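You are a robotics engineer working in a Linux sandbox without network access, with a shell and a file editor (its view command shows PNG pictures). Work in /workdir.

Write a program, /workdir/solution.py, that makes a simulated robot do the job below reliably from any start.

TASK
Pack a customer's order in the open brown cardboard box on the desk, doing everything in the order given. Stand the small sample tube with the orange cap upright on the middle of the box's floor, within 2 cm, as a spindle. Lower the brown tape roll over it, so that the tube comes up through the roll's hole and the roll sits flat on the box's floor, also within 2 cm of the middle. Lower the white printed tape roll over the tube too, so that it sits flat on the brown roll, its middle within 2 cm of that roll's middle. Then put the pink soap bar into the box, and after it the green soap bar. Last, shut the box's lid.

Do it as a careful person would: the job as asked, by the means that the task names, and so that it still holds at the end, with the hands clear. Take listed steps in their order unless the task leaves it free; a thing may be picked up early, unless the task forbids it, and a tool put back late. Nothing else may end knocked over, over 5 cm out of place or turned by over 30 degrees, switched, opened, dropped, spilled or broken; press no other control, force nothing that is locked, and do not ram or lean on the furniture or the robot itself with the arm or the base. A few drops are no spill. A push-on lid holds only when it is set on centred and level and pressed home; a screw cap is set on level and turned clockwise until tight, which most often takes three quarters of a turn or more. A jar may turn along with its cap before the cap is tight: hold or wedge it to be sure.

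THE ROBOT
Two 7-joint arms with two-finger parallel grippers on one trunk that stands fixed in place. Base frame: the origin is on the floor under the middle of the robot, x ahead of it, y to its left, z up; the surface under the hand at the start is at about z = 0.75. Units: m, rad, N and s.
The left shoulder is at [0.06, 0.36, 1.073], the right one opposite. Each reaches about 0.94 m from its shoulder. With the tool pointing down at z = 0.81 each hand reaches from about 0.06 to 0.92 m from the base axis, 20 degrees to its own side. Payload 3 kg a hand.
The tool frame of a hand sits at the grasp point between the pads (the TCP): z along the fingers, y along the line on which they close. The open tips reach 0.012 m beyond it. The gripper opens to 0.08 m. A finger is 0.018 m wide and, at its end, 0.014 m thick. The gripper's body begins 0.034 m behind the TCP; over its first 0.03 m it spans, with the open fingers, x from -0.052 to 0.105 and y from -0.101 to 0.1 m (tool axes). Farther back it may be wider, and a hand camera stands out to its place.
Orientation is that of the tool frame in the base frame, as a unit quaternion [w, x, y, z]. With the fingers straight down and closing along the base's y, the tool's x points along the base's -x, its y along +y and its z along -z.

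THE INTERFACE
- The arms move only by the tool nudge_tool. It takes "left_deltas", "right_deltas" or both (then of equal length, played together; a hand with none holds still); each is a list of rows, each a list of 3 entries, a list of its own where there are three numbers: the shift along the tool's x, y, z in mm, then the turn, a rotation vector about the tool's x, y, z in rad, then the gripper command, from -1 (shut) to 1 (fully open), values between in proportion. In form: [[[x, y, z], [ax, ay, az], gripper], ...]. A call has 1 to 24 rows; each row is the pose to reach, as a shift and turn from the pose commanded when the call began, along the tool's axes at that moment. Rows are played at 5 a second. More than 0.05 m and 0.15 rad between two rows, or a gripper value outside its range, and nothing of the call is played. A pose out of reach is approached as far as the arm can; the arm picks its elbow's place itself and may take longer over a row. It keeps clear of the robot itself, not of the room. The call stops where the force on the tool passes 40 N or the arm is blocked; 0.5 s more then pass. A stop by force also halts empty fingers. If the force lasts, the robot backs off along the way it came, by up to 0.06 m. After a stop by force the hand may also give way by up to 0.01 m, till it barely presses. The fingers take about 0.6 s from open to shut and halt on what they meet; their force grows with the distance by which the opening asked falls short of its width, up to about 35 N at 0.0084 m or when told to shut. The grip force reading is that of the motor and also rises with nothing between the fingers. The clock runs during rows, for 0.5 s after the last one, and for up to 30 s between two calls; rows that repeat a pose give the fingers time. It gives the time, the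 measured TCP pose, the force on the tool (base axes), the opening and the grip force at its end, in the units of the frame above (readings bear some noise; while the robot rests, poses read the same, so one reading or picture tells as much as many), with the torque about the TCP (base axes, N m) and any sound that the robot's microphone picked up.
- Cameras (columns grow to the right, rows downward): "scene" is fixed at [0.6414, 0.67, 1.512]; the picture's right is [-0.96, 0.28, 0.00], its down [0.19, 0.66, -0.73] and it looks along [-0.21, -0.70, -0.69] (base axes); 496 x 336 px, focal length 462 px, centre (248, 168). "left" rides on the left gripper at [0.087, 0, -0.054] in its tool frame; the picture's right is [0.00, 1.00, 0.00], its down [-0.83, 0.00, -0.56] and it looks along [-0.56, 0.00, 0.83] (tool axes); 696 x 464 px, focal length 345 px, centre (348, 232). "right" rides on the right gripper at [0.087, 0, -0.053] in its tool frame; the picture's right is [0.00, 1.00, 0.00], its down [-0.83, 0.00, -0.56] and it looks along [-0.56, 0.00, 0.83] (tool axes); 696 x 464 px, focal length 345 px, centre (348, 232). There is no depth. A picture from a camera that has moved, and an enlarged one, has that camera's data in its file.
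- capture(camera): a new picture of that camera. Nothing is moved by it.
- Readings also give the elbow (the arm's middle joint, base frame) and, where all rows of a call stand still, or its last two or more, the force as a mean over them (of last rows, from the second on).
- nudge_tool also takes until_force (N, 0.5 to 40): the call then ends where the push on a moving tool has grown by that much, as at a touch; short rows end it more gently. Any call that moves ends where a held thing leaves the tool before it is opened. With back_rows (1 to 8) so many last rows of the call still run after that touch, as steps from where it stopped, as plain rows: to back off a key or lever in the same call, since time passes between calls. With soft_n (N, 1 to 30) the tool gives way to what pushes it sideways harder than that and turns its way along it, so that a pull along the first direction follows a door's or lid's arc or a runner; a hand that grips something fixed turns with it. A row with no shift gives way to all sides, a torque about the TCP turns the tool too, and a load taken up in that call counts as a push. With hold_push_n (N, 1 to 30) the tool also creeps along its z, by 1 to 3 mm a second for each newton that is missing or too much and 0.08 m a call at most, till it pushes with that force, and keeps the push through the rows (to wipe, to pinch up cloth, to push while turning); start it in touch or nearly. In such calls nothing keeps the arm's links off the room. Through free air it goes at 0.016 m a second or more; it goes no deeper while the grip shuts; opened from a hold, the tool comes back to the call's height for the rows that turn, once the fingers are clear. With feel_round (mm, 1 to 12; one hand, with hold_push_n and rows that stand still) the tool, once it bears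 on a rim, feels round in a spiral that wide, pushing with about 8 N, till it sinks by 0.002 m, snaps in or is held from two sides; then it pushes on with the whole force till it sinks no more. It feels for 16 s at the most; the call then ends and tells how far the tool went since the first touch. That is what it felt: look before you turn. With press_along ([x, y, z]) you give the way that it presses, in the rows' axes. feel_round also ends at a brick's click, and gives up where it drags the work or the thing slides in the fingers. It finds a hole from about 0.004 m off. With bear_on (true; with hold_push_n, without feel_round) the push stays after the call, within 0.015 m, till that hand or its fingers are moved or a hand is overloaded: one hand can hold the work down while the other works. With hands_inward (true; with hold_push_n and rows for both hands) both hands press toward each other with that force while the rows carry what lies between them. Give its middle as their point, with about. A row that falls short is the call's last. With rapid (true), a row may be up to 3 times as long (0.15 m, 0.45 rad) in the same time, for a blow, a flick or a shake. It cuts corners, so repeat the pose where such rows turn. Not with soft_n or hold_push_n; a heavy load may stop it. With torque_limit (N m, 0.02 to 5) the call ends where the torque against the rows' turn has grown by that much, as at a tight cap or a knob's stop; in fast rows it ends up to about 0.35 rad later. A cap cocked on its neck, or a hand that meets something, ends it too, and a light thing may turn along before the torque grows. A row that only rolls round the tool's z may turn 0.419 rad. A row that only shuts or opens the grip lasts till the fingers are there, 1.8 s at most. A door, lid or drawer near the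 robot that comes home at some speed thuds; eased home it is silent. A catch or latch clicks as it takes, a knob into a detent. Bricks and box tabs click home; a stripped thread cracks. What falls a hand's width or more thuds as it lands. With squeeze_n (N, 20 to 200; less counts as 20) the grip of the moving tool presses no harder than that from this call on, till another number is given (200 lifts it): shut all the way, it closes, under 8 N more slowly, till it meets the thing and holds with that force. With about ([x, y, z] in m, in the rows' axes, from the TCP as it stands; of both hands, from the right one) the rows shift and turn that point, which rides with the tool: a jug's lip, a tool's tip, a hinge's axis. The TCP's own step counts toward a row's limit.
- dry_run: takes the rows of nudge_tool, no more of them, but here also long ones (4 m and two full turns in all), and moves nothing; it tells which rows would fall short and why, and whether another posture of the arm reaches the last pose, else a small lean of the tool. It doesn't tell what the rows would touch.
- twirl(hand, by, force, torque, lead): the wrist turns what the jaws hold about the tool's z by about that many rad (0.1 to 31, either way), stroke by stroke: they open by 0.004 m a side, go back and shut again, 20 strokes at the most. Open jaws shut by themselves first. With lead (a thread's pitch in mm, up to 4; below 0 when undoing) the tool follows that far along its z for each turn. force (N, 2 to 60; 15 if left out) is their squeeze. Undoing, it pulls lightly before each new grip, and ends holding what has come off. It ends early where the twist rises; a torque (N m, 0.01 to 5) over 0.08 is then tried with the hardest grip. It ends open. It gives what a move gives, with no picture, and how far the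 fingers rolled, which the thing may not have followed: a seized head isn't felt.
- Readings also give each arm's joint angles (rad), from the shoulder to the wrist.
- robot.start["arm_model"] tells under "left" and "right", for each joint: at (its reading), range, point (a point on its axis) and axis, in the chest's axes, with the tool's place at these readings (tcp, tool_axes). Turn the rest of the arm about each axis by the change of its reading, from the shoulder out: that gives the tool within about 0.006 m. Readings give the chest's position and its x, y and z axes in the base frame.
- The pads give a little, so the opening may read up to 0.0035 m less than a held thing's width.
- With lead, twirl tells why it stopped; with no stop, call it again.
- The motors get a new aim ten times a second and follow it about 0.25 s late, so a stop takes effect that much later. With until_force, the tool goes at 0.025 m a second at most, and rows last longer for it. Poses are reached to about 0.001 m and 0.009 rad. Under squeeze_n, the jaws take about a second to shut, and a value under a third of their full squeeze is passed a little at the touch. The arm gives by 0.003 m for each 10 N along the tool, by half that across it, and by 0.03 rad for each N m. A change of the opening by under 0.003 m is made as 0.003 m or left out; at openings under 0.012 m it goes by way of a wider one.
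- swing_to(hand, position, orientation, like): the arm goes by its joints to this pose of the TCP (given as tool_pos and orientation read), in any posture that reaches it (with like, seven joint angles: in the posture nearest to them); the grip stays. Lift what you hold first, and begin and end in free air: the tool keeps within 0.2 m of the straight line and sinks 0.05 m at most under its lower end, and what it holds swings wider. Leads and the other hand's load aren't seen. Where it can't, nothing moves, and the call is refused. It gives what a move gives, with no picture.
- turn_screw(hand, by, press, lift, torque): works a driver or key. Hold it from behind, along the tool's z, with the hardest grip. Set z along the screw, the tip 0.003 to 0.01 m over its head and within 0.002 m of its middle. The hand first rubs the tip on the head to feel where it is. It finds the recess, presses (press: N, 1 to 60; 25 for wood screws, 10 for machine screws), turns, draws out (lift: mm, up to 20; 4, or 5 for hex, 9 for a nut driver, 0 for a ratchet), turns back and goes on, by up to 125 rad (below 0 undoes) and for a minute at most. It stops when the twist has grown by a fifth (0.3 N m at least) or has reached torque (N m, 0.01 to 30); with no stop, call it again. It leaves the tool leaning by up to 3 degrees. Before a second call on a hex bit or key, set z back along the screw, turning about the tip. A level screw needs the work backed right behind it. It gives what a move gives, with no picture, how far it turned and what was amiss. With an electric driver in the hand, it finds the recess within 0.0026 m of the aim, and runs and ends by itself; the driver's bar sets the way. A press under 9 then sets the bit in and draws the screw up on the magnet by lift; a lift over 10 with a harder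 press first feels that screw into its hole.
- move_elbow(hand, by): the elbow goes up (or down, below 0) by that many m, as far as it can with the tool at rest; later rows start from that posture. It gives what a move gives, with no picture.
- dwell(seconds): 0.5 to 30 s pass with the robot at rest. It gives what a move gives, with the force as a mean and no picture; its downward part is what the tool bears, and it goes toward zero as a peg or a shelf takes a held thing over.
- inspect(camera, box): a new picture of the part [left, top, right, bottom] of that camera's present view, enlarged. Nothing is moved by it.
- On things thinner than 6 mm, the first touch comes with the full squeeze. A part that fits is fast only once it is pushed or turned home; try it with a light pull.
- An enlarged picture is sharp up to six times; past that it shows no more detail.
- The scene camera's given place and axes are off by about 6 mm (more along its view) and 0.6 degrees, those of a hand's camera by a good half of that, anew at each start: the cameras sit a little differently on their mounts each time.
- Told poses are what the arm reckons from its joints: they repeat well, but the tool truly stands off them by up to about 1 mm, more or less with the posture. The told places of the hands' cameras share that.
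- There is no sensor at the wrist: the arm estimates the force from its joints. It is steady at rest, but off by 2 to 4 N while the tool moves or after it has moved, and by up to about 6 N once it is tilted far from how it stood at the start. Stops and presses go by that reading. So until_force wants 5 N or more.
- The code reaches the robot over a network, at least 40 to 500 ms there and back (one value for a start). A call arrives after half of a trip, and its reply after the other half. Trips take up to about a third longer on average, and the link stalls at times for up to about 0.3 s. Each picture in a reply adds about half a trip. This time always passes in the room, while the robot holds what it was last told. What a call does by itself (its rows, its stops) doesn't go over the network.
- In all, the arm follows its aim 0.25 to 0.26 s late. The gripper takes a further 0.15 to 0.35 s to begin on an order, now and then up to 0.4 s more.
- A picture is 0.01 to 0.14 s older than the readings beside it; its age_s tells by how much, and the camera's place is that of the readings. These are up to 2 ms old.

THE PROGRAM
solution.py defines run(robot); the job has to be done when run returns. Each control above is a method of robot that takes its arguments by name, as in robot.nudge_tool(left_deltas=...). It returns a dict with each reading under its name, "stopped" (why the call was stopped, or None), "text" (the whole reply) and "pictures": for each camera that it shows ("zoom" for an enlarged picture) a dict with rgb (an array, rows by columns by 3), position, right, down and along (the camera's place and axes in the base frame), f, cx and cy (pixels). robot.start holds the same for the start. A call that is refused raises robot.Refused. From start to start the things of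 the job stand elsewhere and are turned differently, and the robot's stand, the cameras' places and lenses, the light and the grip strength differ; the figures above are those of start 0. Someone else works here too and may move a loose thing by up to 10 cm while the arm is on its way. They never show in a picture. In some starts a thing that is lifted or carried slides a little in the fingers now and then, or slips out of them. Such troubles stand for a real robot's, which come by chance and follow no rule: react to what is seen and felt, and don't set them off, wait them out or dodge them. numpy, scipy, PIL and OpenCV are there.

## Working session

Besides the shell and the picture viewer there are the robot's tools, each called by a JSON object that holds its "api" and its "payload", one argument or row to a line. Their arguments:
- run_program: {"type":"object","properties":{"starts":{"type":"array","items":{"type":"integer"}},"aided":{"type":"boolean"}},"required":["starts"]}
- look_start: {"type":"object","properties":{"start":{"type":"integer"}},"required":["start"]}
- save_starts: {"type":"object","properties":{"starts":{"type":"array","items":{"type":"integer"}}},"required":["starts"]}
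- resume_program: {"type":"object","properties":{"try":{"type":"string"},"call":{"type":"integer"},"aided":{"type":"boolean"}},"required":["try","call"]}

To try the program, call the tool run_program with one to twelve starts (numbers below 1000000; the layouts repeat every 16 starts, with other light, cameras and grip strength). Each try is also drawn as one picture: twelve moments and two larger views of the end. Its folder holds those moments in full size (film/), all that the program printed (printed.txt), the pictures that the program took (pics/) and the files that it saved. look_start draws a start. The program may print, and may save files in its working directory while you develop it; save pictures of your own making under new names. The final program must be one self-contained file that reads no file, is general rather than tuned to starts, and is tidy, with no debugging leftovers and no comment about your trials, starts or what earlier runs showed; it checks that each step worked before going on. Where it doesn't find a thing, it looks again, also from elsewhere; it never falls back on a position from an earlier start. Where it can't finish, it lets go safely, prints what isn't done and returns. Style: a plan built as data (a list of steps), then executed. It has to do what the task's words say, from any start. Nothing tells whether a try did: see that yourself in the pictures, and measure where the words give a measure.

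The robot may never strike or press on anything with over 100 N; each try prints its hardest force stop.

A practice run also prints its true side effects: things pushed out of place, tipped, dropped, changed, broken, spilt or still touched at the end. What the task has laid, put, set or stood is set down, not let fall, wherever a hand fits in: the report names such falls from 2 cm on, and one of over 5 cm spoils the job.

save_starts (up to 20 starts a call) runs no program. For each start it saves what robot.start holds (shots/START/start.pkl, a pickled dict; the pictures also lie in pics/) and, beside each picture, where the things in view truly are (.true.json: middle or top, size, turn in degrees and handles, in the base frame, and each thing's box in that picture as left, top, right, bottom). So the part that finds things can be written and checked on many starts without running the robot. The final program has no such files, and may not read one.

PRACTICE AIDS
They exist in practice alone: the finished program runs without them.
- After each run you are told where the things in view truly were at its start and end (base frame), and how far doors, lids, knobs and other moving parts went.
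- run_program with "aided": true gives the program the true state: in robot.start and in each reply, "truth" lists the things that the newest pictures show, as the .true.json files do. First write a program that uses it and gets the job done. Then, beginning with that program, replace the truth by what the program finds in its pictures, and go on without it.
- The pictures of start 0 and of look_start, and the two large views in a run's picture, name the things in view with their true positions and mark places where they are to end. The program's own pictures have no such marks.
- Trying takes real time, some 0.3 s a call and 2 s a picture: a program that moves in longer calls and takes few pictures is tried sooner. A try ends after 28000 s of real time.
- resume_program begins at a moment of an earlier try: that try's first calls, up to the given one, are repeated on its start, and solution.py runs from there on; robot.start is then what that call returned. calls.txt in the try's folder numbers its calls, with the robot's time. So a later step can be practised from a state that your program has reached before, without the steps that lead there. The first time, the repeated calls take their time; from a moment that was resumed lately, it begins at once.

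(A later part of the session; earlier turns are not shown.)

```bash
cd /workdir && cat src/a_head.py src/b_view.py
```

```text
"""Pack an order: tube, two tape rolls over it, two soap bars, then shut the lid.

Things are found by fitting their outlines to the edges in the hand cameras' pictures.
The rolls are held from inside their holes, so that the hand stays over the middle of the
box. The hand does not fit down beside the rolls, so each soap bar is first stood on its
end and then lowered by its top. Lengths are in m, angles in degrees.
"""
from collections import namedtuple
from contextlib import suppress
from dataclasses import dataclass, replace
from functools import partial
from itertools import combinations_with_replacement, product

import cv2
import numpy as np
from scipy.ndimage import maximum_filter1d
from scipy.optimize import least_squares
from scipy.spatial import cKDTree
from scipy.spatial.transform import Rotation

DESK = 0.75
BOX_HALF = np.array([0.085, 0.142])  # across the box (x, away from the hinge) and along it
BOX_HEIGHT = 0.113
CARD = 0.004
FLOOR = DESK + CARD
RIM = DESK + BOX_HEIGHT
LID_OPEN = 120.0
LID_LENGTH = 0.17
TAB_LENGTH = 0.02
TUBE_RADIUS, TUBE_LENGTH, CAP_LENGTH = 0.0145, 0.075, 0.013
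ROLL_RADIUS, CORE_RADIUS, HOLE_RADIUS, ROLL_HEIGHT = 0.058, 0.038, 0.0353, 0.048
SOAP_HALF = np.array([0.038, 0.026, 0.012])
WIDE_OPEN = 0.08
DESK_AREA = np.array([[0.15, -0.24], [0.85, 0.8]])
UP = np.array([0.0, 0.0, 1.0])


# ---------------------------------------------------------------- geometry

def turn(axis, angle):
    cos, sin = np.cos(np.radians(angle)), np.sin(np.radians(angle))
    return np.roll([[1.0, 0.0, 0.0], [0.0, cos, -sin], [0.0, sin, cos]], "xyz".index(axis), (0, 1))


def heading(yaw):
    return np.array([np.cos(np.radians(yaw)), np.sin(np.radians(yaw)), 0.0])


def bearing(vector):
    return np.degrees(np.arctan2(vector[1], vector[0]))


def wrap(angle, middle=0.0):
    return (angle - middle + 180.0) % 360.0 - 180.0 + middle


def apart(a, b):
    """Level distance between two points."""
    return float(np.linalg.norm(np.asarray(a)[:2] - np.asarray(b)[:2]))


def circle(radius, z, count=24):
    angles = np.linspace(0, 2 * np.pi, count, endpoint=False)
    return np.c_[radius * np.cos(angles), radius * np.sin(angles), np.full(count, z)]


def rectangle(half, z):
    return np.array([[sx * half[0], sy * half[1], z] for sx, sy in ((1, 1), (-1, 1), (-1, -1), (1, -1))])


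def rounded_bar(half, corner=0.007, bevel=0.003):
    points = []
    for z, inset in ((half[2], bevel), (half[2] - bevel, 0.0)):
        for middle in rectangle(half[:2] - corner, 0.0):
            points += [middle + circle(corner - inset, side * z, 12) for side in (1, -1)]
    return np.vstack(points)


def block(low, high, step=0.006):
    """Points on the faces of a block."""
    ticks = [np.linspace(a, b, int(np.ceil((b - a) / step)) + 1) for a, b in zip(low, high)]
    points = np.stack(np.meshgrid(*ticks, indexing="ij"), -1).reshape(-1, 3)
    return points[(np.isclose(points, low) | np.isclose(points, high)).any(1)]


def along_loop(corners, measure, count):
    """Evenly spread points and tangents on a closed line; measure gives its corners' spacing."""
    lengths = np.linalg.norm(np.roll(measure, -1, 0) - measure, axis=1) + 1e-9
    starts = np.r_[0.0, np.cumsum(lengths)]
    at = (np.arange(count) + 0.5) / count * starts[-1]
    side = np.searchsorted(starts, at) - 1
    chord = (np.roll(corners, -1, 0) - corners)[side]
    points = corners[side] + chord * ((at - starts[side]) / lengths[side])[:, None]
    return points, chord / (np.linalg.norm(chord, axis=1, keepdims=True) + 1e-12)


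# ---------------------------------------------------------------- pictures

class View:
    """A picture with its camera, its edges, and the parts that the hand hides."""

    def __init__(self, picture, offset=None, hidden=()):
        self.told = picture
        self.focal = picture["f"]
        self.centre = np.array([picture["cx"], picture["cy"]]) - 0.5
        self.mount(np.zeros(6) if offset is None else offset)
        logs = np.log(picture["rgb"].astype(np.float32) + 10.0)
        red, green, blue = logs[..., 0], logs[..., 1], logs[..., 2]
        self.size = np.array(red.shape[::-1])
        # Desk, paper and card all lie on a line from grey to brown. Warmth runs along that
        # line; tint runs across it, from green to pink.
        self.warmth = cv2.GaussianBlur(red - blue, (0, 0), 2.0)
        self.tint = cv2.GaussianBlur(red - green - 0.75 * (green - blue), (0, 0), 2.5)
        self.light = cv2.GaussianBlur(logs.max(2), (0, 0), 2.0)
        self.light -= np.percentile(self.light, 65)
        self.clear = np.ones(red.shape, np.uint8)
        for points in hidden:
            pixels = self.project(points[self.depth(points) > 0.02]).astype(np.int32)
            cv2.fillConvexPoly(self.clear, cv2.convexHull(pixels), 0)
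        self.clear = cv2.erode(self.clear, np.ones((25, 25), np.uint8))
        self._find_edges([cv2.GaussianBlur(logs.mean(2), (0, 0), 0.9), 1.5 * self.warmth, 3.0 * self.tint])

    def mount(self, offset):
        """Correct the told camera by a shift and a turn along its own axes."""
        axes = np.array([self.told[key] for key in ("right", "down", "along")], float)
        self.position = np.asarray(self.told["position"]) + offset[:3] @ axes
        self.axes = Rotation.from_rotvec(offset[3:]).as_matrix().T @ axes

    def _find_edges(self, layers):
        slopes = [(cv2.Scharr(layer, cv2.CV_32F, 1, 0) / 32, cv2.Scharr(layer, cv2.CV_32F, 0, 1) / 32)
                  for layer in layers]
        cos2 = sum(gx * gx - gy * gy for gx, gy in slopes)
        sin2 = sum(2 * gx * gy for gx, gy in slopes)
        cos2, sin2 = cv2.GaussianBlur(cos2, (0, 0), 0.7), cv2.GaussianBlur(sin2, (0, 0), 0.7)
        strength = np.sqrt(np.hypot(cos2, sin2))
        angle = 0.5 * np.arctan2(sin2, cos2)
        nx, ny = np.cos(angle), np.sin(angle)
        rows, columns = np.indices(strength.shape, dtype=np.float32)
        before, after = (cv2.remap(strength, columns + s * nx, rows + s * ny, cv2.INTER_LINEAR,
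                                   borderMode=cv2.BORDER_REPLICATE) for s in (-1, 1))
        least = max(0.004, 2.0 * float(np.percentile(strength, 35)))
        ridge = (strength > before) & (strength >= after) & (strength > least) & (self.clear > 0)
        before, peak, after = before[ridge], strength[ridge], after[ridge]
        shift = 0.5 * (before - after) / (before - 2 * peak + after)
        self.normals = np.c_[nx[ridge], ny[ridge]]
        self.edges = np.c_[columns[ridge], rows[ridge]] + shift[:, None] * self.normals
        self.weights = np.r_[np.clip(peak / (2.0 * least), 0, 1), 0.0]
        self._trees = {}

    def depth(self, points):
        return (points - self.position) @ self.axes[2]

    def project(self, points):
        local = (points - self.position) @ self.axes.T
        return local[..., :2] / np.maximum(local[..., 2:], 1e-3) * self.focal + self.centre

    def _lookup(self, layer, pixels):
        index = np.clip(np.rint(pixels), 0, self.size - 1).astype(int)
        return layer[index[..., 1], index[..., 0]]

    def sample(self, layer, points):
        return self._lookup(layer, self.project(points))

    def shows(self, points):
        pixels = self.project(points)
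        inside = ((pixels > 3) & (pixels < self.size - 4)).all(-1)
        return inside & (self._lookup(self.clear, pixels) > 0)

    def covers(self, hull, points, margin):
        """Which of the points lie behind a convex thing, or within margin pixels of its outline."""
        outline = cv2.convexHull(self.project(hull).astype(np.float32))
        return np.array([cv2.pointPolygonTest(outline, pixel, True) > -margin
                         for pixel in self.project(points).tolist()], bool)

    def match(self, points, tangents, slack):
        """For each point of an outline: how well an edge bears it out (0 to 1), and which edge.

        slack is the miss, in pixels, that still counts; the edge's direction counts too."""
        slack = 1.3 ** np.rint(np.log(slack) / np.log(1.3))

        def keys(pixels, normals):
            nx, ny = normals[..., 0], normals[..., 1]
            return np.concatenate([pixels / slack, 1.6 * np.stack([nx * nx - ny * ny, 2 * nx * ny], -1)], -1)

        if slack not in self._trees:
            self._trees[slack] = cKDTree(keys(self.edges, self.normals), balanced_tree=False)
        pixels = self.project(points)
        way = self.project(points + 1e-3 * tangents) - pixels
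        way /= np.linalg.norm(way, axis=-1, keepdims=True) + 1e-9
        miss, index = self._trees[slack].query(keys(pixels, way[..., ::-1] * [1, -1]), distance_upper_bound=2.5)
        return np.exp(-0.5 * miss ** 2) * self.weights[index] * self.shows(points), index

    def support(self, points, tangents, slack):
        """The share of an outline that edges bear out; an outline mostly unseen scores low."""
        seen = np.maximum(self.shows(points).sum(-1), 0.5 * points.shape[-2])
        return self.match(points, tangents, slack)[0].sum(-1) / seen

    def misses(self, points, index):
        return ((self.project(points) - self.edges[index]) * self.normals[index]).sum(-1)


# ---------------------------------------------------------------- things

def around(view, layer, places, radius, count=8):
    return view.sample(layer, places[:, None] + circle(radius, 0.0, count))


def any_colour(view, places):
    return np.ones(len(places), bool)


def is_cap(view, places):
    """Whether places are warm, not dark, and unlike their surroundings; glare may pale the orange."""
    contrast = 0.0
    for layer, weight in ((view.warmth, 1.0), (view.light, 1.0), (view.tint, 3.0)):
        nearby = around(view, layer, places, 0.024, 12)
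        contrast += weight * np.abs(nearby - view.sample(layer, places)[:, None])
    warm = around(view, view.warmth, places, 0.005, 4).min(1) > 0.3
    return warm & (np.median(contrast, axis=1) > 0.12) & (view.sample(view.light, places) > -0.6)


def is_brown_ring(view, places):
    return np.median(around(view, view.warmth, places, 0.048, 12), axis=1) > 0.34


def is_pastel(view, places, least_tint):
    """How well places pass for marbled soap: bright, and in part pinker (below 0: greener) than their surroundings."""
    tints = np.hstack([around(view, view.tint, places, radius) for radius in (0.008, 0.018)])
    tints -= np.median(around(view, view.tint, places, 0.06, 16), axis=1, keepdims=True)
    light = around(view, view.light, places, 0.008).min(1)
    return (np.percentile(tints / least_tint, 80, axis=1) > 1) * (light > -0.6) * np.minimum(1.0, 1.1 + light)


@dataclass(frozen=True, eq=False)
class Kind:
    """What a thing looks like, in its own frame."""
    name: str
    hull: np.ndarray  # points whose convex hull is the thing
    loops: tuple  # sharp edges that show from above
    rests: dict  # how it may rest: name -> (turn, yaws to try)
    colour: object  # (view, points on its top) -> how well the colour fits there, 0 to 1
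    slack: float = 0.004  # coarseness of the search
    least_score: float = 0.42


def tube_kind():
    top, foot = CAP_LENGTH / 2, CAP_LENGTH / 2 - TUBE_LENGTH
    hull = np.vstack([circle(TUBE_RADIUS, top), circle(TUBE_RADIUS, -top),
                      circle(TUBE_RADIUS - 0.0013, foot + 0.004), circle(TUBE_RADIUS - 0.0045, foot)])
    rests = {"upright": (np.eye(3), [0]), "lying": (turn("y", 90), range(0, 360, 6))}
    return Kind("tube", hull, (circle(TUBE_RADIUS - 0.0003, top),), rests, is_cap)


def roll_kind(name, colour):
    top = ROLL_HEIGHT / 2
    hull = np.vstack([circle(ROLL_RADIUS, top), circle(ROLL_RADIUS, -top)])
    loops = tuple(circle(radius, top, 48) for radius in (ROLL_RADIUS - 0.0003, CORE_RADIUS, HOLE_RADIUS))
    return Kind(name, hull, loops, {"upright": (np.eye(3), [0])}, colour)


def soap_kind(name, colour):
    yaws = range(0, 180, 9)
    rests = {"lying": (np.eye(3), yaws), "on edge": (turn("x", 90), yaws), "upright": (turn("y", -90), yaws)}
    return Kind(name, rounded_bar(SOAP_HALF), (), rests, colour)


TUBE = tube_kind()
BROWN_ROLL = roll_kind("brown tape roll", is_brown_ring)
WHITE_ROLL = roll_kind("white tape roll", lambda view, places: ~is_brown_ring(view, places))
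PINK_SOAP = soap_kind("pink soap bar", lambda view, places: is_pastel(view, places, 0.025))
GREEN_SOAP = soap_kind("green soap bar", lambda view, places: is_pastel(view, places, -0.04))
BOX = Kind("box", np.vstack([rectangle(BOX_HALF, 0.0), rectangle(BOX_HALF, BOX_HEIGHT)]),
           (rectangle(BOX_HALF, BOX_HEIGHT), rectangle(BOX_HALF - CARD, BOX_HEIGHT), rectangle(BOX_HALF - CARD, CARD)),
           {"upright": (np.eye(3), range(-30, 31, 3))},
           any_colour, slack=0.007, least_score=0.36)
ROLLS, SOAPS = (BROWN_ROLL, WHITE_ROLL), (PINK_SOAP, GREEN_SOAP)
GOODS = (TUBE, *ROLLS, *SOAPS)


@dataclass(frozen=True, eq=False)
class Thing:
    """A thing at rest on a level surface."""
    kind: Kind
    rest: str
    xy: np.ndarray
    yaw: float
    level: float = DESK
    score: float = 0.0

    @property
    def axes(self):
        return turn("z", self.yaw) @ self.kind.rests[self.rest][0]

    @property
    def position(self):
        return np.r_[self.xy, self.level - (self.kind.hull @ self.kind.rests[self.rest][0][2]).min()]

    @property
    def hull(self):
        return self.kind.hull @ self.axes.T + self.position

    @property
    def top(self):
        return self.hull[:, 2].max()

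    @property
    def middle(self):
        return self.hull[:, :2].mean(0)

    def turned(self, by):
        """The same thing, turned about its middle."""
        other = replace(self, yaw=self.yaw + by)
        return replace(other, xy=self.xy + self.middle - other.middle)

    def solids(self):
        """Convex pieces that make up the thing; the box has four walls and an open lid."""
        if self.kind is not BOX:
            return [self.hull]
        outer, inner = (loop @ self.axes.T + self.position for loop in BOX.loops[:2])
        walls = [np.array([outer[i - 1], outer[i], inner[i - 1], inner[i]]) for i in range(4)]
        radii = np.linspace(0.0, LID_LENGTH + TAB_LENGTH, 25)
        return walls + [np.array([lid_point(self, LID_OPEN, radius, side * BOX_HALF[1]) for radius in pair
                                  for side in (1, -1)]) for pair in zip(radii, radii[1:])]

    def local(self, x, y, z):
        """The point at height z that lies x along the thing's heading and y to the left of it."""
        return np.r_[self.xy, z] + x * heading(self.yaw) + y * heading(self.yaw + 90)

    def outline(self, view, count):
        """Points and tangents of the edges that the thing shows to a camera."""
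        axes, position = self.axes, self.position
        lines = []
        if axes[2, 2] > 0.9:
            for loop in self.kind.loops:
                loop = loop @ axes.T + position
                lines.append(along_loop(loop, loop, count))
        if self.kind is not BOX:
            hull = self.kind.hull @ axes.T + position
            pixels = view.project(hull).astype(np.float32)
            ring = cv2.convexHull(pixels, returnPoints=False)[:, 0]
            lines.append(along_loop(hull[ring], pixels[ring], count))
        return tuple(np.vstack(part) for part in zip(*lines))


def lid_point(box, angle, radius, along, behind=0.0):
    """A point of the lid when it is open by angle, or one behind its outer face."""
    out, _, up = turn("y", -angle) @ [radius, 0.0, behind]
    return box.local(out - BOX_HALF[0], along, RIM + up)


def pixel_size(view, thing):
    return max(view.depth(np.r_[thing.xy, thing.top]), 0.05) / view.focal


def refine(view, thing, rises=False, play=0.8):
    """Slide and turn a thing until its outline lies on the picture's edges, and score it.

    With rises, its height is fitted too. play scales how far off it may be at first."""
    fine = max(1.2, 0.0007 / pixel_size(view, thing))
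    turns = len(thing.kind.rests[thing.rest][1]) > 1
    for slack in np.geomspace(max(play * thing.kind.slack / pixel_size(view, thing), fine), fine, 9):
        points, tangents = thing.outline(view, 72)
        weights, index = view.match(points, tangents, slack)
        used = weights > 0.05
        if used.sum() < 12:
            return replace(thing, score=0.0)
        points, index, root = points[used], index[used], np.sqrt(weights[used])
        misses = view.misses(points, index)
        ways = (heading(0), heading(90), UP * rises, np.cross(UP, points - thing.position) * 10.0 * turns)
        slopes = np.stack([view.misses(points + 1e-4 * way, index) - misses for way in ways], 1)
        slopes *= root[:, None] / 1e-4
        step = np.linalg.solve(slopes.T @ slopes + 1e5 * np.eye(4), -slopes.T @ (misses * root))
        thing = replace(thing, xy=thing.xy + step[:2], level=thing.level + step[2],
                        yaw=thing.yaw + np.degrees(10.0 * step[3]))
    points, tangents = thing.outline(view, 72)
    score = view.support(points, tangents, fine)
    if turns and thing.kind is not BOX:  # plain shapes must be borne out all round
        parts = np.where(view.shows(points), view.match(points, tangents, fine)[0], 0.25)
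        score = np.sort(sum(np.roll(parts, shift) for shift in range(12)) / 12)[:48].mean()
    return replace(thing, score=float(score))


def likeness(view, thing):
    """How well the colours fit a thing in its place; a lying tube also shows its pale label."""
    top = np.r_[thing.xy, thing.top]
    if thing.kind is TUBE and thing.rest == "lying":
        cap, label = view.sample(view.warmth, np.array([top, top - 0.03 * heading(thing.yaw)]))
        if label > 0.7 * cap:
            return 0.0
    return thing.kind.colour(view, top[None])[0]


def search(view, kind, middle, reach, level=DESK, rests=None, by_colour=True):
    """The best fit of a kind of thing within reach of a point, or None."""
    step = 1.3 * kind.slack
    ticks = np.arange(-round(reach / step), round(reach / step) + 1) * step
    cells = np.stack(np.meshgrid(ticks, ticks), -1).reshape(-1, 2)
    cells = cells[np.linalg.norm(cells, axis=1) <= reach] + np.asarray(middle)[:2]
    cells = cells[((cells > DESK_AREA[0]) & (cells < DESK_AREA[1])).all(1)]
    fits = []
    for rest in rests or kind.rests:
        top = Thing(kind, rest, np.zeros(2), 0.0, level).top
        places = np.c_[cells, np.full(len(cells), top)]
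        places = places[view.shows(places) | (kind is BOX)]
        if by_colour and len(places):
            places = places[kind.colour(view, places) > 0]
        places = places[:, :2]
        tiles, member = np.unique(np.floor(places / (8 * step)), axis=0, return_inverse=True)
        guesses = []
        for tile in range(len(tiles)):
            group = places[member.ravel() == tile]
            shifts = np.c_[group - group.mean(0), np.zeros(len(group))]
            for yaw in kind.rests[rest][1]:
                thing = Thing(kind, rest, group.mean(0), yaw, level)
                points, tangents = thing.outline(view, 24)
                scores = view.support(points + shifts[:, None], tangents, kind.slack / pixel_size(view, thing))
                guesses += [replace(thing, xy=group[i], score=scores[i]) for i in np.argsort(-scores)[:2]]
        fits += [refine(view, guess) for guess in sorted(guesses, key=lambda guess: -guess.score)[:10]]
    if kind is BOX and fits:  # the rim's inner and outer edges are easily taken for each other
        best = max(fits, key=lambda fit: fit.score)
        fits += [refine(view, replace(best, xy=best.xy + CARD * heading(yaw)[:2]), play=0.2)
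                 for yaw in range(0, 360, 90)]
    if by_colour:
        fits = [replace(fit, score=fit.score * likeness(view, fit)) for fit in fits]
    return max(fits, key=lambda fit: fit.score, default=None)


# Straight edges of one finger in the tool frame, in mm; y counts from the pad's face.
FINGER_EDGES = np.array([
    [(7.3, 12.9, 10.5), (6.5, 1.0, 10.8)], [(8.9, 9.3, 8.0), (9.0, 9.4, -5.8)],
    [(8.7, 14.4, 7.9), (8.7, 14.6, -5.8)], [(7.8, 8.0, -6.3), (-8.9, 8.3, -6.0)],
    [(-9.0, 8.4, -5.7), (-8.8, 0.4, -5.6)], [(-9.1, 0.4, -5.7), (-9.1, 0.3, 0.7)],
    [(9.0, 15.7, -6.2), (10.4, 22.3, -18.3)]]) / 1000


def calibrate(picture, tcp, axes):
    """How a hand's camera truly sits, from where it shows the open fingers; None if it doesn't."""
    view = View(picture)
    starts, chords = FINGER_EDGES[:, 0] + [0, WIDE_OPEN / 2, 0], FINGER_EDGES[:, 1] - FINGER_EDGES[:, 0]
    points = np.vstack([starts + share * chords for share in np.linspace(0.1, 0.9, 12)])
    tangents = np.tile(chords / np.linalg.norm(chords, axis=1, keepdims=True), (12, 1))
    points, tangents = (np.r_[part, part * [1, -1, 1]] @ axes.T for part in (points, tangents))
    points += tcp
    ticks = np.arange(-13, 14) * 0.001
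    shifts = np.stack(np.meshgrid(ticks, ticks, ticks), -1).reshape(-1, 3)
    shifts = shifts[np.linalg.norm(shifts, axis=1) < 0.0135] * [1, 1, 1.7]
    scores = view.support(points[::3] - (shifts @ view.axes)[:, None], tangents[::3], 3.0)
    offset = np.r_[shifts[scores.argmax()], 0.0, 0.0, 0.0]
    spread = np.r_[0.002, 0.002, [0.0045] * 4]

    def misses(values, used, index):
        view.mount(values)
        return np.r_[4.0 * values / spread, view.misses(points[used], index[used])]

    for slack in (3.0, 2.0, 1.5, 1.2):
        view.mount(offset)
        weights, index = view.match(points, tangents, slack)
        offset = least_squares(misses, offset, x_scale=spread, loss="soft_l1", args=(weights > 0.2, index)).x
    return offset if view.support(points, tangents, 1.2) > 0.6 else None
```

```bash
cd /workdir && cat src/c_hand.py
```

```text
# ---------------------------------------------------------------- hands

class Trouble(Exception):
    """Something did not go as planned; the step may be tried again."""


class Blocked(Trouble):
    """The arm or its load met something; the next try should take another way."""


class Slipped(Trouble):
    """The load fell; wherever it landed, it should be taken up and set down properly."""


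class OutOfReach(Trouble):
    """A thing is not to be seen, or no hand can get at it."""


@dataclass(frozen=True, eq=False)
class Pose:
    """A pose of the tool. At yaw 0 its camera is on the robot's side; tilt raises the camera."""
    position: np.ndarray
    yaw: float
    tilt: float = 0.0

    @property
    def axes(self):
        return turn("z", self.yaw) @ turn("y", 180.0 + self.tilt)

    def shifted(self, by):
        return replace(self, position=self.position + by)

    def raised(self, by):
        return self.shifted(by * UP)

    def carry(self, points):
        return points @ self.axes.T + self.position

    def is_near(self, other, distance, angle):
        return (apart(self.position, other.position) < distance and abs(wrap(self.yaw - other.yaw)) < angle
                and abs(self.tilt - other.tilt) < 2.0)


Frame = namedtuple("Frame", "position axes")  # a pose of the tool that may be turned in any way

CAMERA_PLACE, CAMERA_VIEW = np.array([0.087, 0.0, -0.054]), np.array([-0.56, 0.0, 0.83])
LINK_RADIUS = 0.06
WRIST_BULGE = 0.075  # by how much the forearm stands out to one side of the wrist
HAND_BODY = np.vstack([
    block((-0.02, -0.1, -0.1), (0.02, 0.1, -0.034)),
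    block((-0.052, -0.018, -0.082), (-0.02, 0.018, -0.046)),
    block((0.02, -0.02, -0.1), (0.08, 0.02, -0.062)),
    block((-0.013, -0.02, -0.013), (0.013, 0.02, 0.013)) @ turn("y", -34).T + [0.0885, 0.0, -0.065],
    block((-0.06, -0.06, -0.26), (0.06, 0.06, -0.1), 0.012)])
FINGER_WIDTH = 0.018
FINGER = np.vstack([block((-FINGER_WIDTH / 2, 0.0, -0.006), (FINGER_WIDTH / 2, 0.0146, 0.012)),
                    block((-0.0105, 0.008, -0.034), (0.0105, 0.026, -0.012))])


def fingers(opening):
    finger = FINGER + [0.0, opening / 2, 0.0]
    return [finger, finger * [1, -1, 1]]


@dataclass(frozen=True)
class Jaws:
    """Openings for one way of holding a thing."""
    approach: float
    command: float
    holding: float
    release: float
    squeeze: float = 200.0


INSIDE_JAWS = Jaws(approach=0.02, command=0.06, holding=0.043, release=0.0345)
SHUT_JAWS = Jaws(approach=0.0, command=0.0, holding=0.0, release=0.0)  # for pushing and dragging


def outside_jaws(thing, yaw):
    """Jaws for gripping a tube or a bar with the tool at this yaw."""
    width = round(float(np.ptp(thing.hull @ heading(yaw + 90))), 3)
    return Jaws(approach=min(width + 0.032, WIDE_OPEN), command=0.0, holding=width,
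                release=min(width + 0.011, WIDE_OPEN), squeeze=25.0 if thing.kind is TUBE else 200.0)


@dataclass(frozen=True, eq=False)
class Way:
    """One way of moving a thing: which hand takes it how, and where it sets it down."""
    hand: object
    jaws: Jaws
    thing: Thing
    grip: Pose
    result: Thing
    goal: Pose
    drawback: float = 0.0

    @property
    def load(self):
        """The thing's hull in the tool's frame."""
        return (self.thing.hull - self.grip.position) @ self.grip.axes

    def resembles(self, other):
        alike = self.goal.is_near(other.goal, 0.04, 40.0) or self.grip.is_near(other.grip, 0.04, 40.0)
        return alike and self.hand is other.hand and self.thing.kind is other.thing.kind


class Arm:
    """A model of an arm's joints (in rad), to foresee how it will follow the tool."""

    def __init__(self, model, chest):
        self.zero, self.limits = np.array(model["at"]), np.array(model["range"])
        self.axes = np.array(model["axis"]) / np.linalg.norm(model["axis"], axis=1, keepdims=True)
        self.points, self.tcp = np.add(model["point"], chest), np.add(model["tcp"], chest)
        self.tool_axes = np.array(model["tool_axes"]).T

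    def place(self, angles):
        """For rows of joint angles: the joints' axes and points, the TCP and the tool's axes."""
        turned, moved = np.tile(np.eye(3), (len(angles), 1, 1)), 0.0
        axes, points = [], []
        for axis, point, angle in zip(self.axes, self.points, (angles - self.zero).T):
            axes.append(turned @ axis)
            points.append(turned @ point + moved)
            turned = turned @ Rotation.from_rotvec(np.outer(angle, axis)).as_matrix()
            moved = points[-1] - turned @ point
        return np.stack(axes, 1), np.stack(points, 1), turned @ self.tcp + moved, turned @ self.tool_axes

    def follow(self, angles, positions, tool_axes):
        """The least change of rows of angles that takes the tool to nearby poses.

        Also gives the miss that is left, how nimble the arm is there, and points along its links."""
        for _ in range(2):
            axes, points, tcp, present = self.place(angles)
            error = np.c_[positions - tcp, Rotation.from_matrix(tool_axes @ present.transpose(0, 2, 1)).as_rotvec()]
            slopes = np.concatenate([np.cross(axes, tcp[:, None] - points), axes], 2)
            square = slopes.transpose(0, 2, 1) @ slopes
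            angles = angles + (slopes @ np.linalg.solve(square + 1e-4 * np.eye(6), error[..., None]))[..., 0]
        shoulder, elbow, wrist = points[:, 1], points[:, 3], points[:, 5]
        links = np.vstack([np.linspace(shoulder, elbow, 5)[2:], np.linspace(elbow, wrist, 8),
                           elbow + np.multiply.outer([-0.055, 0.055], axes[:, 3]),
                           np.linspace((elbow + wrist) / 2, wrist - WRIST_BULGE * axes[:, 5], 5)])
        return angles, np.linalg.norm(error[:, :3], axis=1), np.sqrt(np.abs(np.linalg.det(square))), links


class Hand:
    """One arm with its gripper and camera."""

    def __init__(self, robot, name):
        self.robot, self.name = robot, name
        self.side = 1 if name == "left" else -1
        self.arm = Arm(robot.start["arm_model"][name], robot.start["chest position"])
        self.home = Pose(np.array([0.42, 0.46 * self.side, 1.15]), 0.0)
        self.readings = robot.start
        self.opening = WIDE_OPEN
        self.way = None  # set while the hand has hold of a thing
        self.camera_offset = None

    @property
    def position(self):
        return np.array(self.readings[self.name + "_tool_pos"])

    @property
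    def axes(self):
        return Rotation.from_quat(np.roll(self.readings[self.name + "_orientation"], -1)).as_matrix()

    @property
    def pose(self):
        axes = self.axes
        yaw = bearing(axes[:, 1]) - 90.0
        return Pose(self.position, yaw, np.degrees(np.arctan2(-axes[:, 2] @ heading(yaw), -axes[2, 2])))

    @property
    def width(self):
        return self.readings[self.name + "_grip_width"]

    @property
    def joints(self):
        return np.array(self.readings[self.name + "_joint angles"])

    @property
    def holds(self):
        return self.way is not None and abs(self.width - self.way.jaws.holding) < 0.007

    @property
    def is_parked(self):
        return apart(self.position, self.home.position) < 0.03

    def parts(self):
        """The fingers and their load, each as points in the tool's frame."""
        return fingers(self.width) + ([self.way.load] if self.way else [])

    def _marks(self, poses):
        """Poses as rows of numbers, each yaw counted so that the wrist need not pass its stop."""
        middles = [bearing(pose.position - self.arm.points[0]) - 45.0 * self.side for pose in poses]
        return np.array([[*pose.position, wrap(pose.yaw, middle), pose.tilt] for pose, middle in zip(poses, middles)])

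    def route(self, poses, step, swing=8.0):
        """Poses at most step and swing apart, from the first of poses (left out) through the others."""
        marks, route = self._marks(poses), []
        for start, end in zip(marks, marks[1:]):
            span = end - start
            count = int(np.ceil(max(np.linalg.norm(span[:3]) / step, np.linalg.norm(span[3:]) / swing, 1.0) - 1e-6))
            route += [Pose(mark[:3], *mark[3:]) for mark in np.linspace(start, end, count + 1)[1:]]
        return route

    def efforts(self, tours, things):
        """A cost for each list of poses, gone through from here; infinite if the arm cannot do it well.

        The arm moves its joints as little as it can. Where it is clumsy its elbow swings out and down."""
        obstacles, here = Obstacles(things), self.pose
        marks = np.stack([self._marks([here, *tour]) for tour in tours], 1)
        angles = np.tile(self.joints, (len(tours), 1))
        travel, strain = np.zeros(len(tours)), np.zeros(len(tours))
        for start, end in zip(marks, marks[1:]):
            count = int(np.ceil(np.abs((end - start) / [0.04, 0.04, 0.04, 12.0, 8.0]).max() + 1e-6))
            for mark in np.linspace(start, end, count + 1)[1:]:
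                axes = Rotation.from_euler("ZY", mark[:, 3:] + [0.0, 180.0], degrees=True).as_matrix()
                before, (angles, miss, nimble, links) = angles, self.arm.follow(angles, mark[:, :3], axes)
                spare = np.minimum(angles - self.arm.limits[:, 0], self.arm.limits[:, 1] - angles).min(1)
                room = obstacles.distances(links).min(0) - LINK_RADIUS
                travel += np.linalg.norm(angles - before, axis=1)
                strain = np.max([strain, miss / 0.01, (0.06 - nimble) / 0.04, (0.35 - spare) / 0.3,
                                 (0.05 - room) / 0.045, (np.abs(angles[:, 2]) - 0.6) / 0.8], axis=0)
        return np.where(strain < 1.0, 0.04 * travel + strain ** 2, np.inf)

    def raise_elbow(self):
        """Bring the elbow back up if it has drifted aside. A shoulder that has turned over is undone at home."""
        if abs(self.joints[2]) > np.pi / 2 and self.is_parked:
            self.readings = self.robot.swing_to(
                hand=self.name, position=self.position.tolist(),
                orientation=self.readings[self.name + "_orientation"], like=self.arm.zero.tolist())
        if abs(self.joints[2]) > 0.45:
            self.readings = self.robot.move_elbow(hand=self.name, by=0.3)

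    def _rows(self, route):
        position, axes = self.position, self.axes
        rows, last = [], np.zeros(3)
        for pose in route:
            rotation = Rotation.from_matrix(axes.T @ pose.axes).as_rotvec()
            if np.linalg.norm(rotation - last) > np.pi:  # go on past half a turn, not back round
                rotation *= 1.0 - 2.0 * np.pi / np.linalg.norm(rotation)
            shift, last = (pose.position - position) @ axes * 1000, rotation
            rows.append([shift.tolist(), rotation.tolist(), 2.0 * self.opening / WIDE_OPEN - 1.0])
        return {self.name + "_deltas": rows}

    def reaches(self, poses):
        """Whether the robot itself finds the way through these poses in reach."""
        route = self.route([self.pose, *poses], 1.0, 45.0)
        return "every row is in reach" in self.robot.dry_run(**self._rows(route))["text"]

    def move(self, poses, step=0.045, feel=None):
        """Go through poses. With feel (N) a touch ends the move, and True tells of it."""
        return self.play(self.route([self.pose, *poses], step), feel)

    def play(self, route, feel=None):
        """As move, along a route whose poses are a short step apart."""
        options = {"until_force": feel} if feel else {}
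        for first in range(0, len(route), 20):
            self.readings = self.robot.nudge_tool(**self._rows(route[first:first + 20]), **options)
            stopped = self.readings["stopped"]
            if self.way and (not self.holds or "left the tool" in (stopped or "")):
                raise Slipped(f"the {self.way.thing.kind.name} slipped out of the fingers")
            if stopped and feel and "force" in stopped:
                return True
            if stopped:
                raise Blocked(f"the {self.name} hand was stopped: {stopped}")
        if np.linalg.norm(self.position - route[-1].position) > 0.01:
            raise Blocked(f"the {self.name} hand fell short of its pose")
        return False

    def lower(self, pose, beyond=0.0):
        """Go down gently to a pose, and on by beyond, until a touch; tells how far above the pose it ends."""
        height = self.position[2] - pose.position[2]
        near = min(0.012, height)
        if not self.move([pose.raised(height), pose.raised(near)], 0.02, feel=7.0):
            self.move([pose.raised(-beyond)], 0.003, feel=5.0)
        return self.position[2] - pose.position[2]

    def slide(self, start, end):
        """Come down at start, bear lightly on what is there, go level to end, and rise."""
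        height = self.lower(start)
        try:
            if height > 0.012:
                raise Blocked(f"the {self.name} hand met something on its way down")
            self.move([start.raised(height - 0.002), end.raised(height - 0.002)], 0.005)
        finally:
            self.move([self.pose.raised(0.06)], 0.02)

    def set_jaws(self, opening, **options):
        """Open or shut the fingers, and wait until they are there or have met something."""
        self.opening, before = opening, np.inf
        for _ in range(5):
            self.readings = self.robot.nudge_tool(**self._rows([self.pose]), **options)
            if abs(self.width - opening) < 0.0015 or abs(self.width - before) < 0.001:
                return
            before = self.width

    def look(self):
        picture = self.robot.capture(camera=self.name)["pictures"][self.name]
        if self.camera_offset is None and self.width > WIDE_OPEN - 0.001:
            self.camera_offset = calibrate(picture, self.position, self.axes)
        hidden = [self.pose.carry(part) for part in self.parts()]
        return View(picture, self.camera_offset, hidden)


class Terrain:
    """How high the known things stand over each place of the desk, widened by a margin."""
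    CELL, CORNER = 0.002, np.array([-0.1, -0.8])

    def __init__(self, things, margin, ground):
        heights = np.full((600, 800), ground, np.float32)
        solids = [solid for thing in things for solid in thing.solids()]
        for solid in sorted(solids, key=lambda solid: solid[:, 2].max()):
            outline = cv2.convexHull(self._cells(solid)[:, ::-1].astype(np.int32))
            cv2.fillConvexPoly(heights, outline, max(ground, solid[:, 2].max()))
        size = 2 * round(margin / self.CELL) + 1
        self.heights = cv2.dilate(heights, cv2.getStructuringElement(cv2.MORPH_ELLIPSE, (size, size)))

    def _cells(self, points):
        return np.clip(np.rint((points[..., :2] - self.CORNER) / self.CELL), 0, [599, 799]).astype(int)

    def clearance(self, points):
        cells = self._cells(points)
        return float((points[:, 2] - self.heights[cells[:, 0], cells[:, 1]]).min())


class Obstacles:
    """The desk and points on the known things, to keep the arm's links away from."""

    def __init__(self, things):
        points = [np.zeros((0, 3))]
        for thing in things:
            if thing.kind is BOX:
                edges = np.vstack([along_loop(solid, solid, 30)[0] for solid in thing.solids()])
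                points += [edges - down * UP for down in (0.0, 0.04, 0.08)]
            else:
                points.append(thing.hull)
        self.tree = cKDTree(np.vstack(points))

    def distances(self, points):
        return np.minimum(self.tree.query(points, distance_upper_bound=2 * LINK_RADIUS)[0], points[..., 2] - DESK)
```

```bash
cd /workdir && cat src/d_job.py
```

```text
# ---------------------------------------------------------------- the workplace

HOVER = 0.08  # height of the last look before a grip
STANDING_TILTS = ((-15.0, 75.0), (42.0, -48.0))  # at which a lying thing is taken, and stood on its end
BOX_TILT = 15.0  # tilt at which the hand and its camera fit into the box
DESK_MIDDLE = np.array([0.55, 0.15])
OVERVIEWS = ((0.62, -0.02), (0.62, 0.22))
CLOSER_LOOKS = ((0.7, 0.1), (0.7, -0.08), (0.5, -0.12), (0.48, 0.08), (0.5, 0.28), (0.7, 0.28),
                (0.55, 0.45), (0.7, 0.6), (0.42, 0.62), (0.32, 0.35), (0.32, 0.15))


class Job:
    """The two hands and what they know of the desk."""

    def __init__(self, robot):
        self.robot = robot
        self.hands = [Hand(robot, "right"), Hand(robot, "left")]
        self.things = {}  # kind -> where it was last seen
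        self.hints = {}  # kind -> where to look first when it is lost
        self.spots = {}  # kind -> where it first stood, which is a level place on the desk
        self.box_place = None  # where the box first stood
        self.chosen = None  # the way that was last chosen to move a thing
        self.blocked = []  # ways on which the arm or its load met something
        self.lid_tries = []  # (hand, place along the lid's edge) of each try at the lid

    @property
    def box(self):
        return self.things[BOX]

    def others(self, thing):
        return [other for other in self.things.values() if other.kind is not thing.kind]

    def in_box(self, xy):
        return BOX in self.things and (np.abs((xy - self.box.xy) @ self.box.axes[:2, :2]) < BOX_HALF).all()

    def level_for(self, kind):
        """The height in the box on which a thing belongs."""
        return FLOOR + ROLL_HEIGHT if kind is WHITE_ROLL else FLOOR

    # ------------------------------------------------------------ getting about

    def make_room(self, hand):
        for other in self.hands:
            if other is not hand and not other.is_parked:
                self.travel(other, other.home)

    def easiest(self, options):
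        """Of options (hand, poses, drawback), the index of the easiest that the robot finds in reach."""
        costs = np.array([drawback for _, _, drawback in options], float)
        for hand, other in zip(self.hands, self.hands[::-1]):
            own = [index for index, option in enumerate(options) if option[0] is hand]
            if own:
                if abs(hand.joints[2]) > np.pi / 2:
                    self.make_room(other)
                hand.raise_elbow()
                costs[own] += hand.efforts([options[index][1] for index in own], self.things.values())
                costs[own] += 0.0 if other.is_parked else 0.3
        for index in np.argsort(costs)[:min(8, np.isfinite(costs).sum())]:
            hand, poses, _ = options[index]
            self.make_room(hand)
            if hand.reaches(poses):
                return index
        return None

    def travel(self, hand, goal):
        """Go to a pose in free air, over whatever stands on the way. A load is carried low."""
        if goal is not hand.home:
            self.make_room(hand)
        step = 0.03 if hand.way else 0.045
        route = [hand.pose, *hand.route([hand.pose, goal], step)]
        terrain = Terrain(self.things.values(), 0.018, DESK + 0.04)
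        points = np.vstack([HAND_BODY, *hand.parts(), *fingers(hand.opening if not hand.way else hand.width)])
        planned = np.array([pose.position[2] for pose in route])
        heights = planned + 0.015 - [terrain.clearance(pose.carry(points)) for pose in route]
        heights = maximum_filter1d(np.maximum(heights, planned.min() if hand.way else planned), 3)
        heights = np.minimum(np.maximum.accumulate(heights), np.maximum.accumulate(heights[::-1])[::-1])
        end = goal.raised(max(0.0, 0.015 - terrain.clearance(goal.carry(points))))
        hand.move([pose.raised(by) for pose, by in zip(route, heights - planned)] + [end], step)

    def look_at(self, point, distance, yaws=range(0, 360, 30), hands=None):
        """A picture of a point, taken steeply from above with the handier hand."""
        poses = [Pose(np.asarray(point), yaw, 27.0) for yaw in yaws]
        poses = [replace(pose, position=pose.carry(-CAMERA_PLACE - distance * CAMERA_VIEW)) for pose in poses]
        options = [(hand, [pose], 0.0) for hand in hands or self.hands for pose in poses]
        best = self.easiest(options)
        if best is None:
            raise Trouble("no hand can look there")
        hand, (pose,), _ = options[best]
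        hand.opening = WIDE_OPEN
        self.travel(hand, pose)
        return hand.look()

    # ------------------------------------------------------------ finding things

    def notice(self, view, kind, middle, reach, level=DESK, rests=None):
        """Note where a picture shows a thing, if it does."""
        thing = search(view, kind, middle, reach, level, rests)
        if thing is None or thing.score < kind.least_score:
            return None
        if level > DESK and not self.in_box(thing.xy):
            return None
        if level <= FLOOR and kind is not BOX:
            thing = refine(view, replace(thing, level=FLOOR if self.in_box(thing.xy) else DESK))
        self.things[kind] = thing
        return thing

    def track(self, view, thing):
        """Note where a thing is now. At its last place its outline alone tells it, whatever the glare."""
        kept = search(view, thing.kind, thing.xy, 0.008, thing.level, [thing.rest], by_colour=False)
        found = self.notice(view, thing.kind, thing.xy, 0.11, thing.level)
        if kept and kept.score > (found.score if found else 0.34):
            found = self.things[thing.kind] = kept
        return found

    def survey(self):
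        """Find the box, and get an overview of the desk with each hand."""
        for x, y, distance in ((0.35, -0.05, 0.33), (0.38, 0.1, 0.36), (0.38, -0.18, 0.36), (0.45, 0.0, 0.38)):
            view = self.look_at((x, y, RIM), distance, [0.0])
            if self.notice(view, BOX, (x, y), 0.2):
                self.box_place = self.box.xy
                break
        else:
            raise Trouble("the box is not to be seen")
        views = [view] + [self.look_at((*place, DESK), 0.35, hands=[hand])
                          for hand, place in zip(self.hands, OVERVIEWS)]
        for kind in GOODS:
            usual = next(iter(kind.rests))
            fits = [fit for fit in (search(view, kind, DESK_MIDDLE, 0.42, DESK, [usual]) for view in views) if fit]
            fits = [fit for fit in fits if all(apart(fit.xy, spot) > 0.025 for spot in self.spots.values())]
            best = max(fits, key=lambda fit: fit.score, default=None)
            if best and best.score > kind.least_score:
                self.things[kind], self.spots[kind] = best, best.xy

    def look_into_box(self, aside=0.0, is_open=True):
        """A picture from above the box, which is measured afresh; what is packed goes along with it."""
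        for distance in (0.25, 0.25, 0.33):
            before = self.box
            view = self.look_at(before.local(0.015, aside, RIM), distance, [before.yaw])
            if self.notice(view, BOX, before.xy, 0.13):
                for kind, thing in self.things.items():
                    if thing.level > DESK and apart(before.xy, self.box.xy) > 0.007:
                        self.things[kind] = replace(thing, xy=thing.xy + self.box.xy - before.xy)
                if apart(before.xy, self.box.xy) < 0.025:
                    return view
            elif not is_open:
                return view
        raise Trouble("the box is not to be seen")

    def find(self, kind):
        """Look for a thing from one place after another, on the desk and on what is packed."""
        if kind in self.things:
            self.lose(kind, self.things[kind].xy)
        for place in ([self.hints[kind]] if kind in self.hints else []) + [*CLOSER_LOOKS, self.box.xy]:
            try:
                view = self.look_at((*place, DESK), 0.3)
            except Trouble:
                continue
            tops = [thing.top for thing in self.things.values() if thing.kind in ROLLS and thing.level > DESK]
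            thing = self.notice(view, kind, self.box.xy, 0.07, max(tops)) if tops else None
            thing = thing or self.notice(view, kind, place, 0.25)
            if thing:
                return thing
        raise OutOfReach(f"the {kind.name} is not to be seen")

    def lose(self, kind, hint):
        self.things.pop(kind, None)
        self.hints[kind] = np.asarray(hint)[:2]

    # ------------------------------------------------------------ ways to move a thing

    def ways_to_box(self, thing, hand):
        """Take an upright thing by its top, to go to its place in the box."""
        box, level = self.box, self.level_for(thing.kind)
        if thing.kind in SOAPS:
            taken = [other.xy for other in self.others(thing) if other.kind in SOAPS and other.level == FLOOR]
            ends = [box.local(0.018, side * 0.098, 0.0)[:2] for side in (1, -1)]
            ends = [end for end in ends if all(apart(end, other) > 0.1 for other in taken)]
            goals = [(end, box.yaw + quarter) for end in ends for quarter in (90, -90)]
            jaws, depth, tilt, yaws = outside_jaws(thing, thing.yaw), 0.003, 0.0, (thing.yaw, thing.yaw + 180)
        else:
            goals = [(box.xy, box.yaw)]
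            jaws, depth = (INSIDE_JAWS, 0.001) if thing.kind in ROLLS else (outside_jaws(thing, 0.0), 0.01)
            tilt, yaws = BOX_TILT, box.yaw + np.arange(0, 360, 15)
        height = thing.top - depth - thing.level
        for yaw in yaws:
            for xy, goal_yaw in goals:
                facing_in = (box.xy - xy) @ heading(goal_yaw)[:2] >= 0
                yield Way(hand, jaws, thing, Pose(np.r_[thing.xy, thing.level + height], yaw, tilt),
                          replace(thing, xy=xy, yaw=goal_yaw, level=level),
                          Pose(np.r_[xy, level + height], goal_yaw, tilt), 0.0 if facing_in else 0.3)

    def free_spots(self, thing):
        """Places at and between those where things first stood, the roomiest first."""
        obstacles = Obstacles(self.others(thing))
        pairs = combinations_with_replacement([*self.spots.values()] or [thing.xy], 2)
        places = np.array([[*(first + second) / 2, DESK + 0.02] for first, second in pairs])
        spots = []
        for place in places[np.argsort(-obstacles.tree.query(places)[0]), :2]:
            if all(apart(place, spot) > 0.04 for spot in spots):
                spots.append(place)
        return spots

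    def ways_to_spots(self, thing, hand, grip, rest, tilt, spots):
        """Ways to set a thing down on the desk, with the tool at another tilt, and to rest so."""
        jaws, lever = outside_jaws(thing, grip.yaw), (grip.position - thing.position) @ grip.axes
        for spot in spots:
            for yaw in range(0, 360, 30):
                result = replace(thing, rest=rest, xy=spot, yaw=thing.yaw + yaw - grip.yaw, level=DESK)
                goal = Pose(Pose(result.position, yaw, tilt).carry(lever), yaw, tilt)
                yield Way(hand, jaws, thing, grip, result, goal, abs(spot[0] - DESK_MIDDLE[0]))

    def ways_to_stand(self, thing, hand):
        """Take a lying thing by one end (a tube by its cap), and stand it on the other."""
        spots = self.free_spots(thing)[:8]
        for end in (thing.yaw,) if thing.kind is TUBE else (thing.yaw, thing.yaw + 180):
            inset = ((thing.hull - thing.position) @ heading(end)).max() - 0.012
            point = np.r_[thing.xy, max(thing.level + 0.018, thing.top - 0.016)] + inset * heading(end)
            for before, after in STANDING_TILTS:
                grip = Pose(point, end if after < before else end + 180, before)
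                yield from self.ways_to_spots(thing, hand, grip, "upright", after, spots)

    def ways_to_shift(self, thing, hand):
        """Take a tube or a bar in any way that fits, just to set it down where there is more room.

        The fingers may come down askew; they turn the thing as they shut."""
        spots = [spot for spot in self.free_spots(thing) if apart(spot, thing.xy) > 0.04][:2]
        depth = -0.003 if thing.level == FLOOR and thing.rest == "upright" else 0.006  # stay over the box's rim
        point = np.r_[thing.middle, max(thing.level + 0.018, thing.top - depth)]
        for yaw in np.r_[self.box.yaw + np.arange(0, 360, 15), thing.yaw + np.arange(0, 360, 90)]:
            skew = (yaw - thing.yaw + 45) % 90 - 45
            turned = thing.turned(skew)
            jaws = outside_jaws(turned, yaw)
            across = (jaws.holding + FINGER_WIDTH * abs(heading(skew)[1])) / heading(skew)[0]
            jaws = replace(jaws, approach=min(round(across + 0.02, 2), WIDE_OPEN))
            drawback = abs(skew) / 60 + (across > WIDE_OPEN - 0.008)
            for tilt in (0.0, 15.0, 30.0, 45.0) if across < WIDE_OPEN - 0.003 else ():
                for way in self.ways_to_spots(turned, hand, Pose(point, yaw, tilt), thing.rest, tilt, spots):
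                    yield replace(way, jaws=jaws, drawback=way.drawback + drawback)

    def ways_to_drag(self, thing, hand):
        """Draw a thing that the fingers cannot get round out into the open, by bearing on its top.

        The fingers trail, so that they do not dig in."""
        point = np.r_[thing.middle, thing.top + 0.008]
        for aside in (0.0, 45.0, -45.0) if thing.level == DESK else ():
            shift = 0.04 * heading(self.box.yaw + aside)
            result = replace(thing, xy=thing.xy + shift[:2])
            for yaw, tilt in product(self.box.yaw + np.arange(0, 360, 15), (-15.0, 0.0, 15.0, 30.0, 45.0)):
                grip = Pose(point, yaw, tilt)
                if grip.axes[:, 2] @ shift < 0.001:
                    yield Way(hand, SHUT_JAWS, thing, grip, result, grip.shifted(shift), abs(aside) / 90)

    def ways_aside(self, thing, hand, spot):
        """Take a roll from inside, to go to a given spot on the desk."""
        for yaw in range(0, 360, 30):
            grip, goal = (Pose(np.r_[xy, thing.top - 0.001], yaw, BOX_TILT) for xy in (thing.xy, spot))
            yield Way(hand, INSIDE_JAWS, thing, grip, replace(thing, xy=spot), goal)

    def best_way(self, thing, spot=None):
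        """The easiest way to move a thing on (or to a spot) that is in reach and leaves room round the hand."""
        roomy, tight = (Terrain(self.others(thing), margin, 0.0) for margin in (0.02, 0.004))
        direct = self.ways_to_box if thing.rest == "upright" else self.ways_to_stand
        families = (direct, self.ways_to_shift, self.ways_to_drag)
        for family in families if spot is None else [partial(self.ways_aside, spot=spot)]:
            ways, options = [], []
            for way in (way for hand in self.hands for way in family(thing, hand)):
                shape = np.vstack([HAND_BODY, *fingers(way.jaws.approach)])
                points = way.grip.carry(shape)
                if tight.clearance(points) < 0.001:
                    continue
                poses = [way.grip.raised(HOVER), way.grip, way.goal.raised(HOVER), way.goal]
                if way.jaws is SHUT_JAWS:
                    points = np.vstack([points, way.goal.carry(shape), way.result.hull + 0.003 * UP])
                elif way.result.level == DESK:
                    on_top = Pose(np.r_[way.result.xy, way.result.top], way.goal.yaw)
                    points = np.vstack([points, way.goal.carry(shape), on_top.carry(shape), way.result.hull])
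                    poses += [on_top.raised(HOVER)]
                if tight.clearance(points) >= 0.001:
                    cramped = roomy.clearance(points) < 0.01
                    ways.append(way)
                    options.append((way.hand, poses, way.drawback + cramped + sum(map(way.resembles, self.blocked))))
            best = self.easiest(options)
            if best is not None:
                return ways[best]
        return None

    def choose(self, kind, spot):
        """Settle on a way to move a thing. If it is lost or seems out of reach, it is looked for afresh."""
        self.chosen = self.best_way(self.things[kind], spot) if kind in self.things else None
        self.chosen = self.chosen or self.best_way(self.find(kind), spot)
        if self.chosen is None:
            raise OutOfReach(f"no hand can get at the {kind.name}")
        return self.chosen

    # ------------------------------------------------------------ handling

    def approach(self, kind, spot=None):
        """Bring a hand over a thing and take a last look from there; gives the way to move it.

        The box may hide the thing from that look; then a look from elsewhere has to do."""
        way, is_hidden = self.choose(kind, spot), False
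        for _ in range(4):
            hand = way.hand
            hand.opening = way.jaws.approach
            self.travel(hand, way.grip.raised(HOVER))
            view = hand.look()
            for other in self.others(way.thing):
                if other.kind in GOODS and other.level == DESK:
                    self.track(view, other)
            is_lost = not self.track(view, self.things[kind]) and not is_hidden
            if is_lost:
                self.lose(kind, way.thing.xy)
            aimed, way = way, self.choose(kind, spot)
            if way.hand is hand and way.jaws == aimed.jaws and way.grip.is_near(hand.pose, 0.015, 20.0):
                self.lose(kind, way.thing.xy)
                return way
            is_hidden = is_lost and apart(way.thing.xy, aimed.thing.xy) < 0.006
        raise Trouble(f"the {kind.name} does not stay where it was seen")

    def pick_up(self, way):
        hand, kind = way.hand, way.thing.kind
        if hand.lower(way.grip) > 0.004:
            hand.move([hand.pose.raised(HOVER)])
            raise Blocked(f"the hand met something above the {kind.name}")
        hand.way = way
        hand.set_jaws(way.jaws.command, squeeze_n=way.jaws.squeeze)
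        if not hand.holds:
            raise Trouble(f"the fingers missed the {kind.name}")
        hand.move([hand.pose.raised(0.05)], 0.02)

    def let_go(self, hand):
        """Ease the fingers and draw them up. A roll that clings to them is set down once more."""
        jaws, low, hand.way = hand.way.jaws, hand.pose, None
        for narrower in (0.0, 0.003, 0.006):
            hand.set_jaws(jaws.release - narrower)
            hand.move([low.raised(0.022)], 0.011)
            if jaws is not INSIDE_JAWS:
                break
            hand.set_jaws(jaws.command)
            if hand.width > jaws.command - 0.006:
                break
            hand.lower(low)
        hand.move([low.raised(0.09)], 0.03)

    def set_down(self, hand, goal, result):
        """Lower the load until it is borne, and let go."""
        on_rim = result.kind in SOAPS and result.level == FLOOR
        beyond = goal.position[2] - (RIM - 0.033) if on_rim else 0.008
        if hand.lower(goal, beyond) > 0.016 and hand.lower(goal, beyond) > 0.016:
            hand.move([hand.pose.raised(0.05)], 0.02)
            raise Blocked(f"the {result.kind.name} met something on its way down")
        self.things[result.kind] = result
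        self.let_go(hand)

    def check_box_unmoved(self, view):
        box = self.box
        kept, best = refine(view, box), search(view, BOX, box.xy, 0.11)
        best = best if best and best.score > kept.score + 0.08 else kept
        if best.score < 0.2 or apart(best.xy, box.xy) > 0.008:
            raise Trouble("the box has been moved")

    def recover(self):
        """Put back whatever a hand still holds, and get the fingers clear."""
        for hand in self.hands:
            way = hand.way
            try:
                if hand.holds:
                    self.travel(hand, way.grip.raised(0.05))
                    self.set_down(hand, way.grip, way.thing)
            except Trouble as trouble:
                print(f"While putting it back, {trouble}.")
            if hand.holds:
                with suppress(Trouble):
                    hand.lower(hand.pose.raised(way.grip.position[2] - hand.position[2]))
            if hand.way:
                self.lose(way.thing.kind, hand.position)
                self.let_go(hand)
                self.robot.dwell(seconds=1.5)
```

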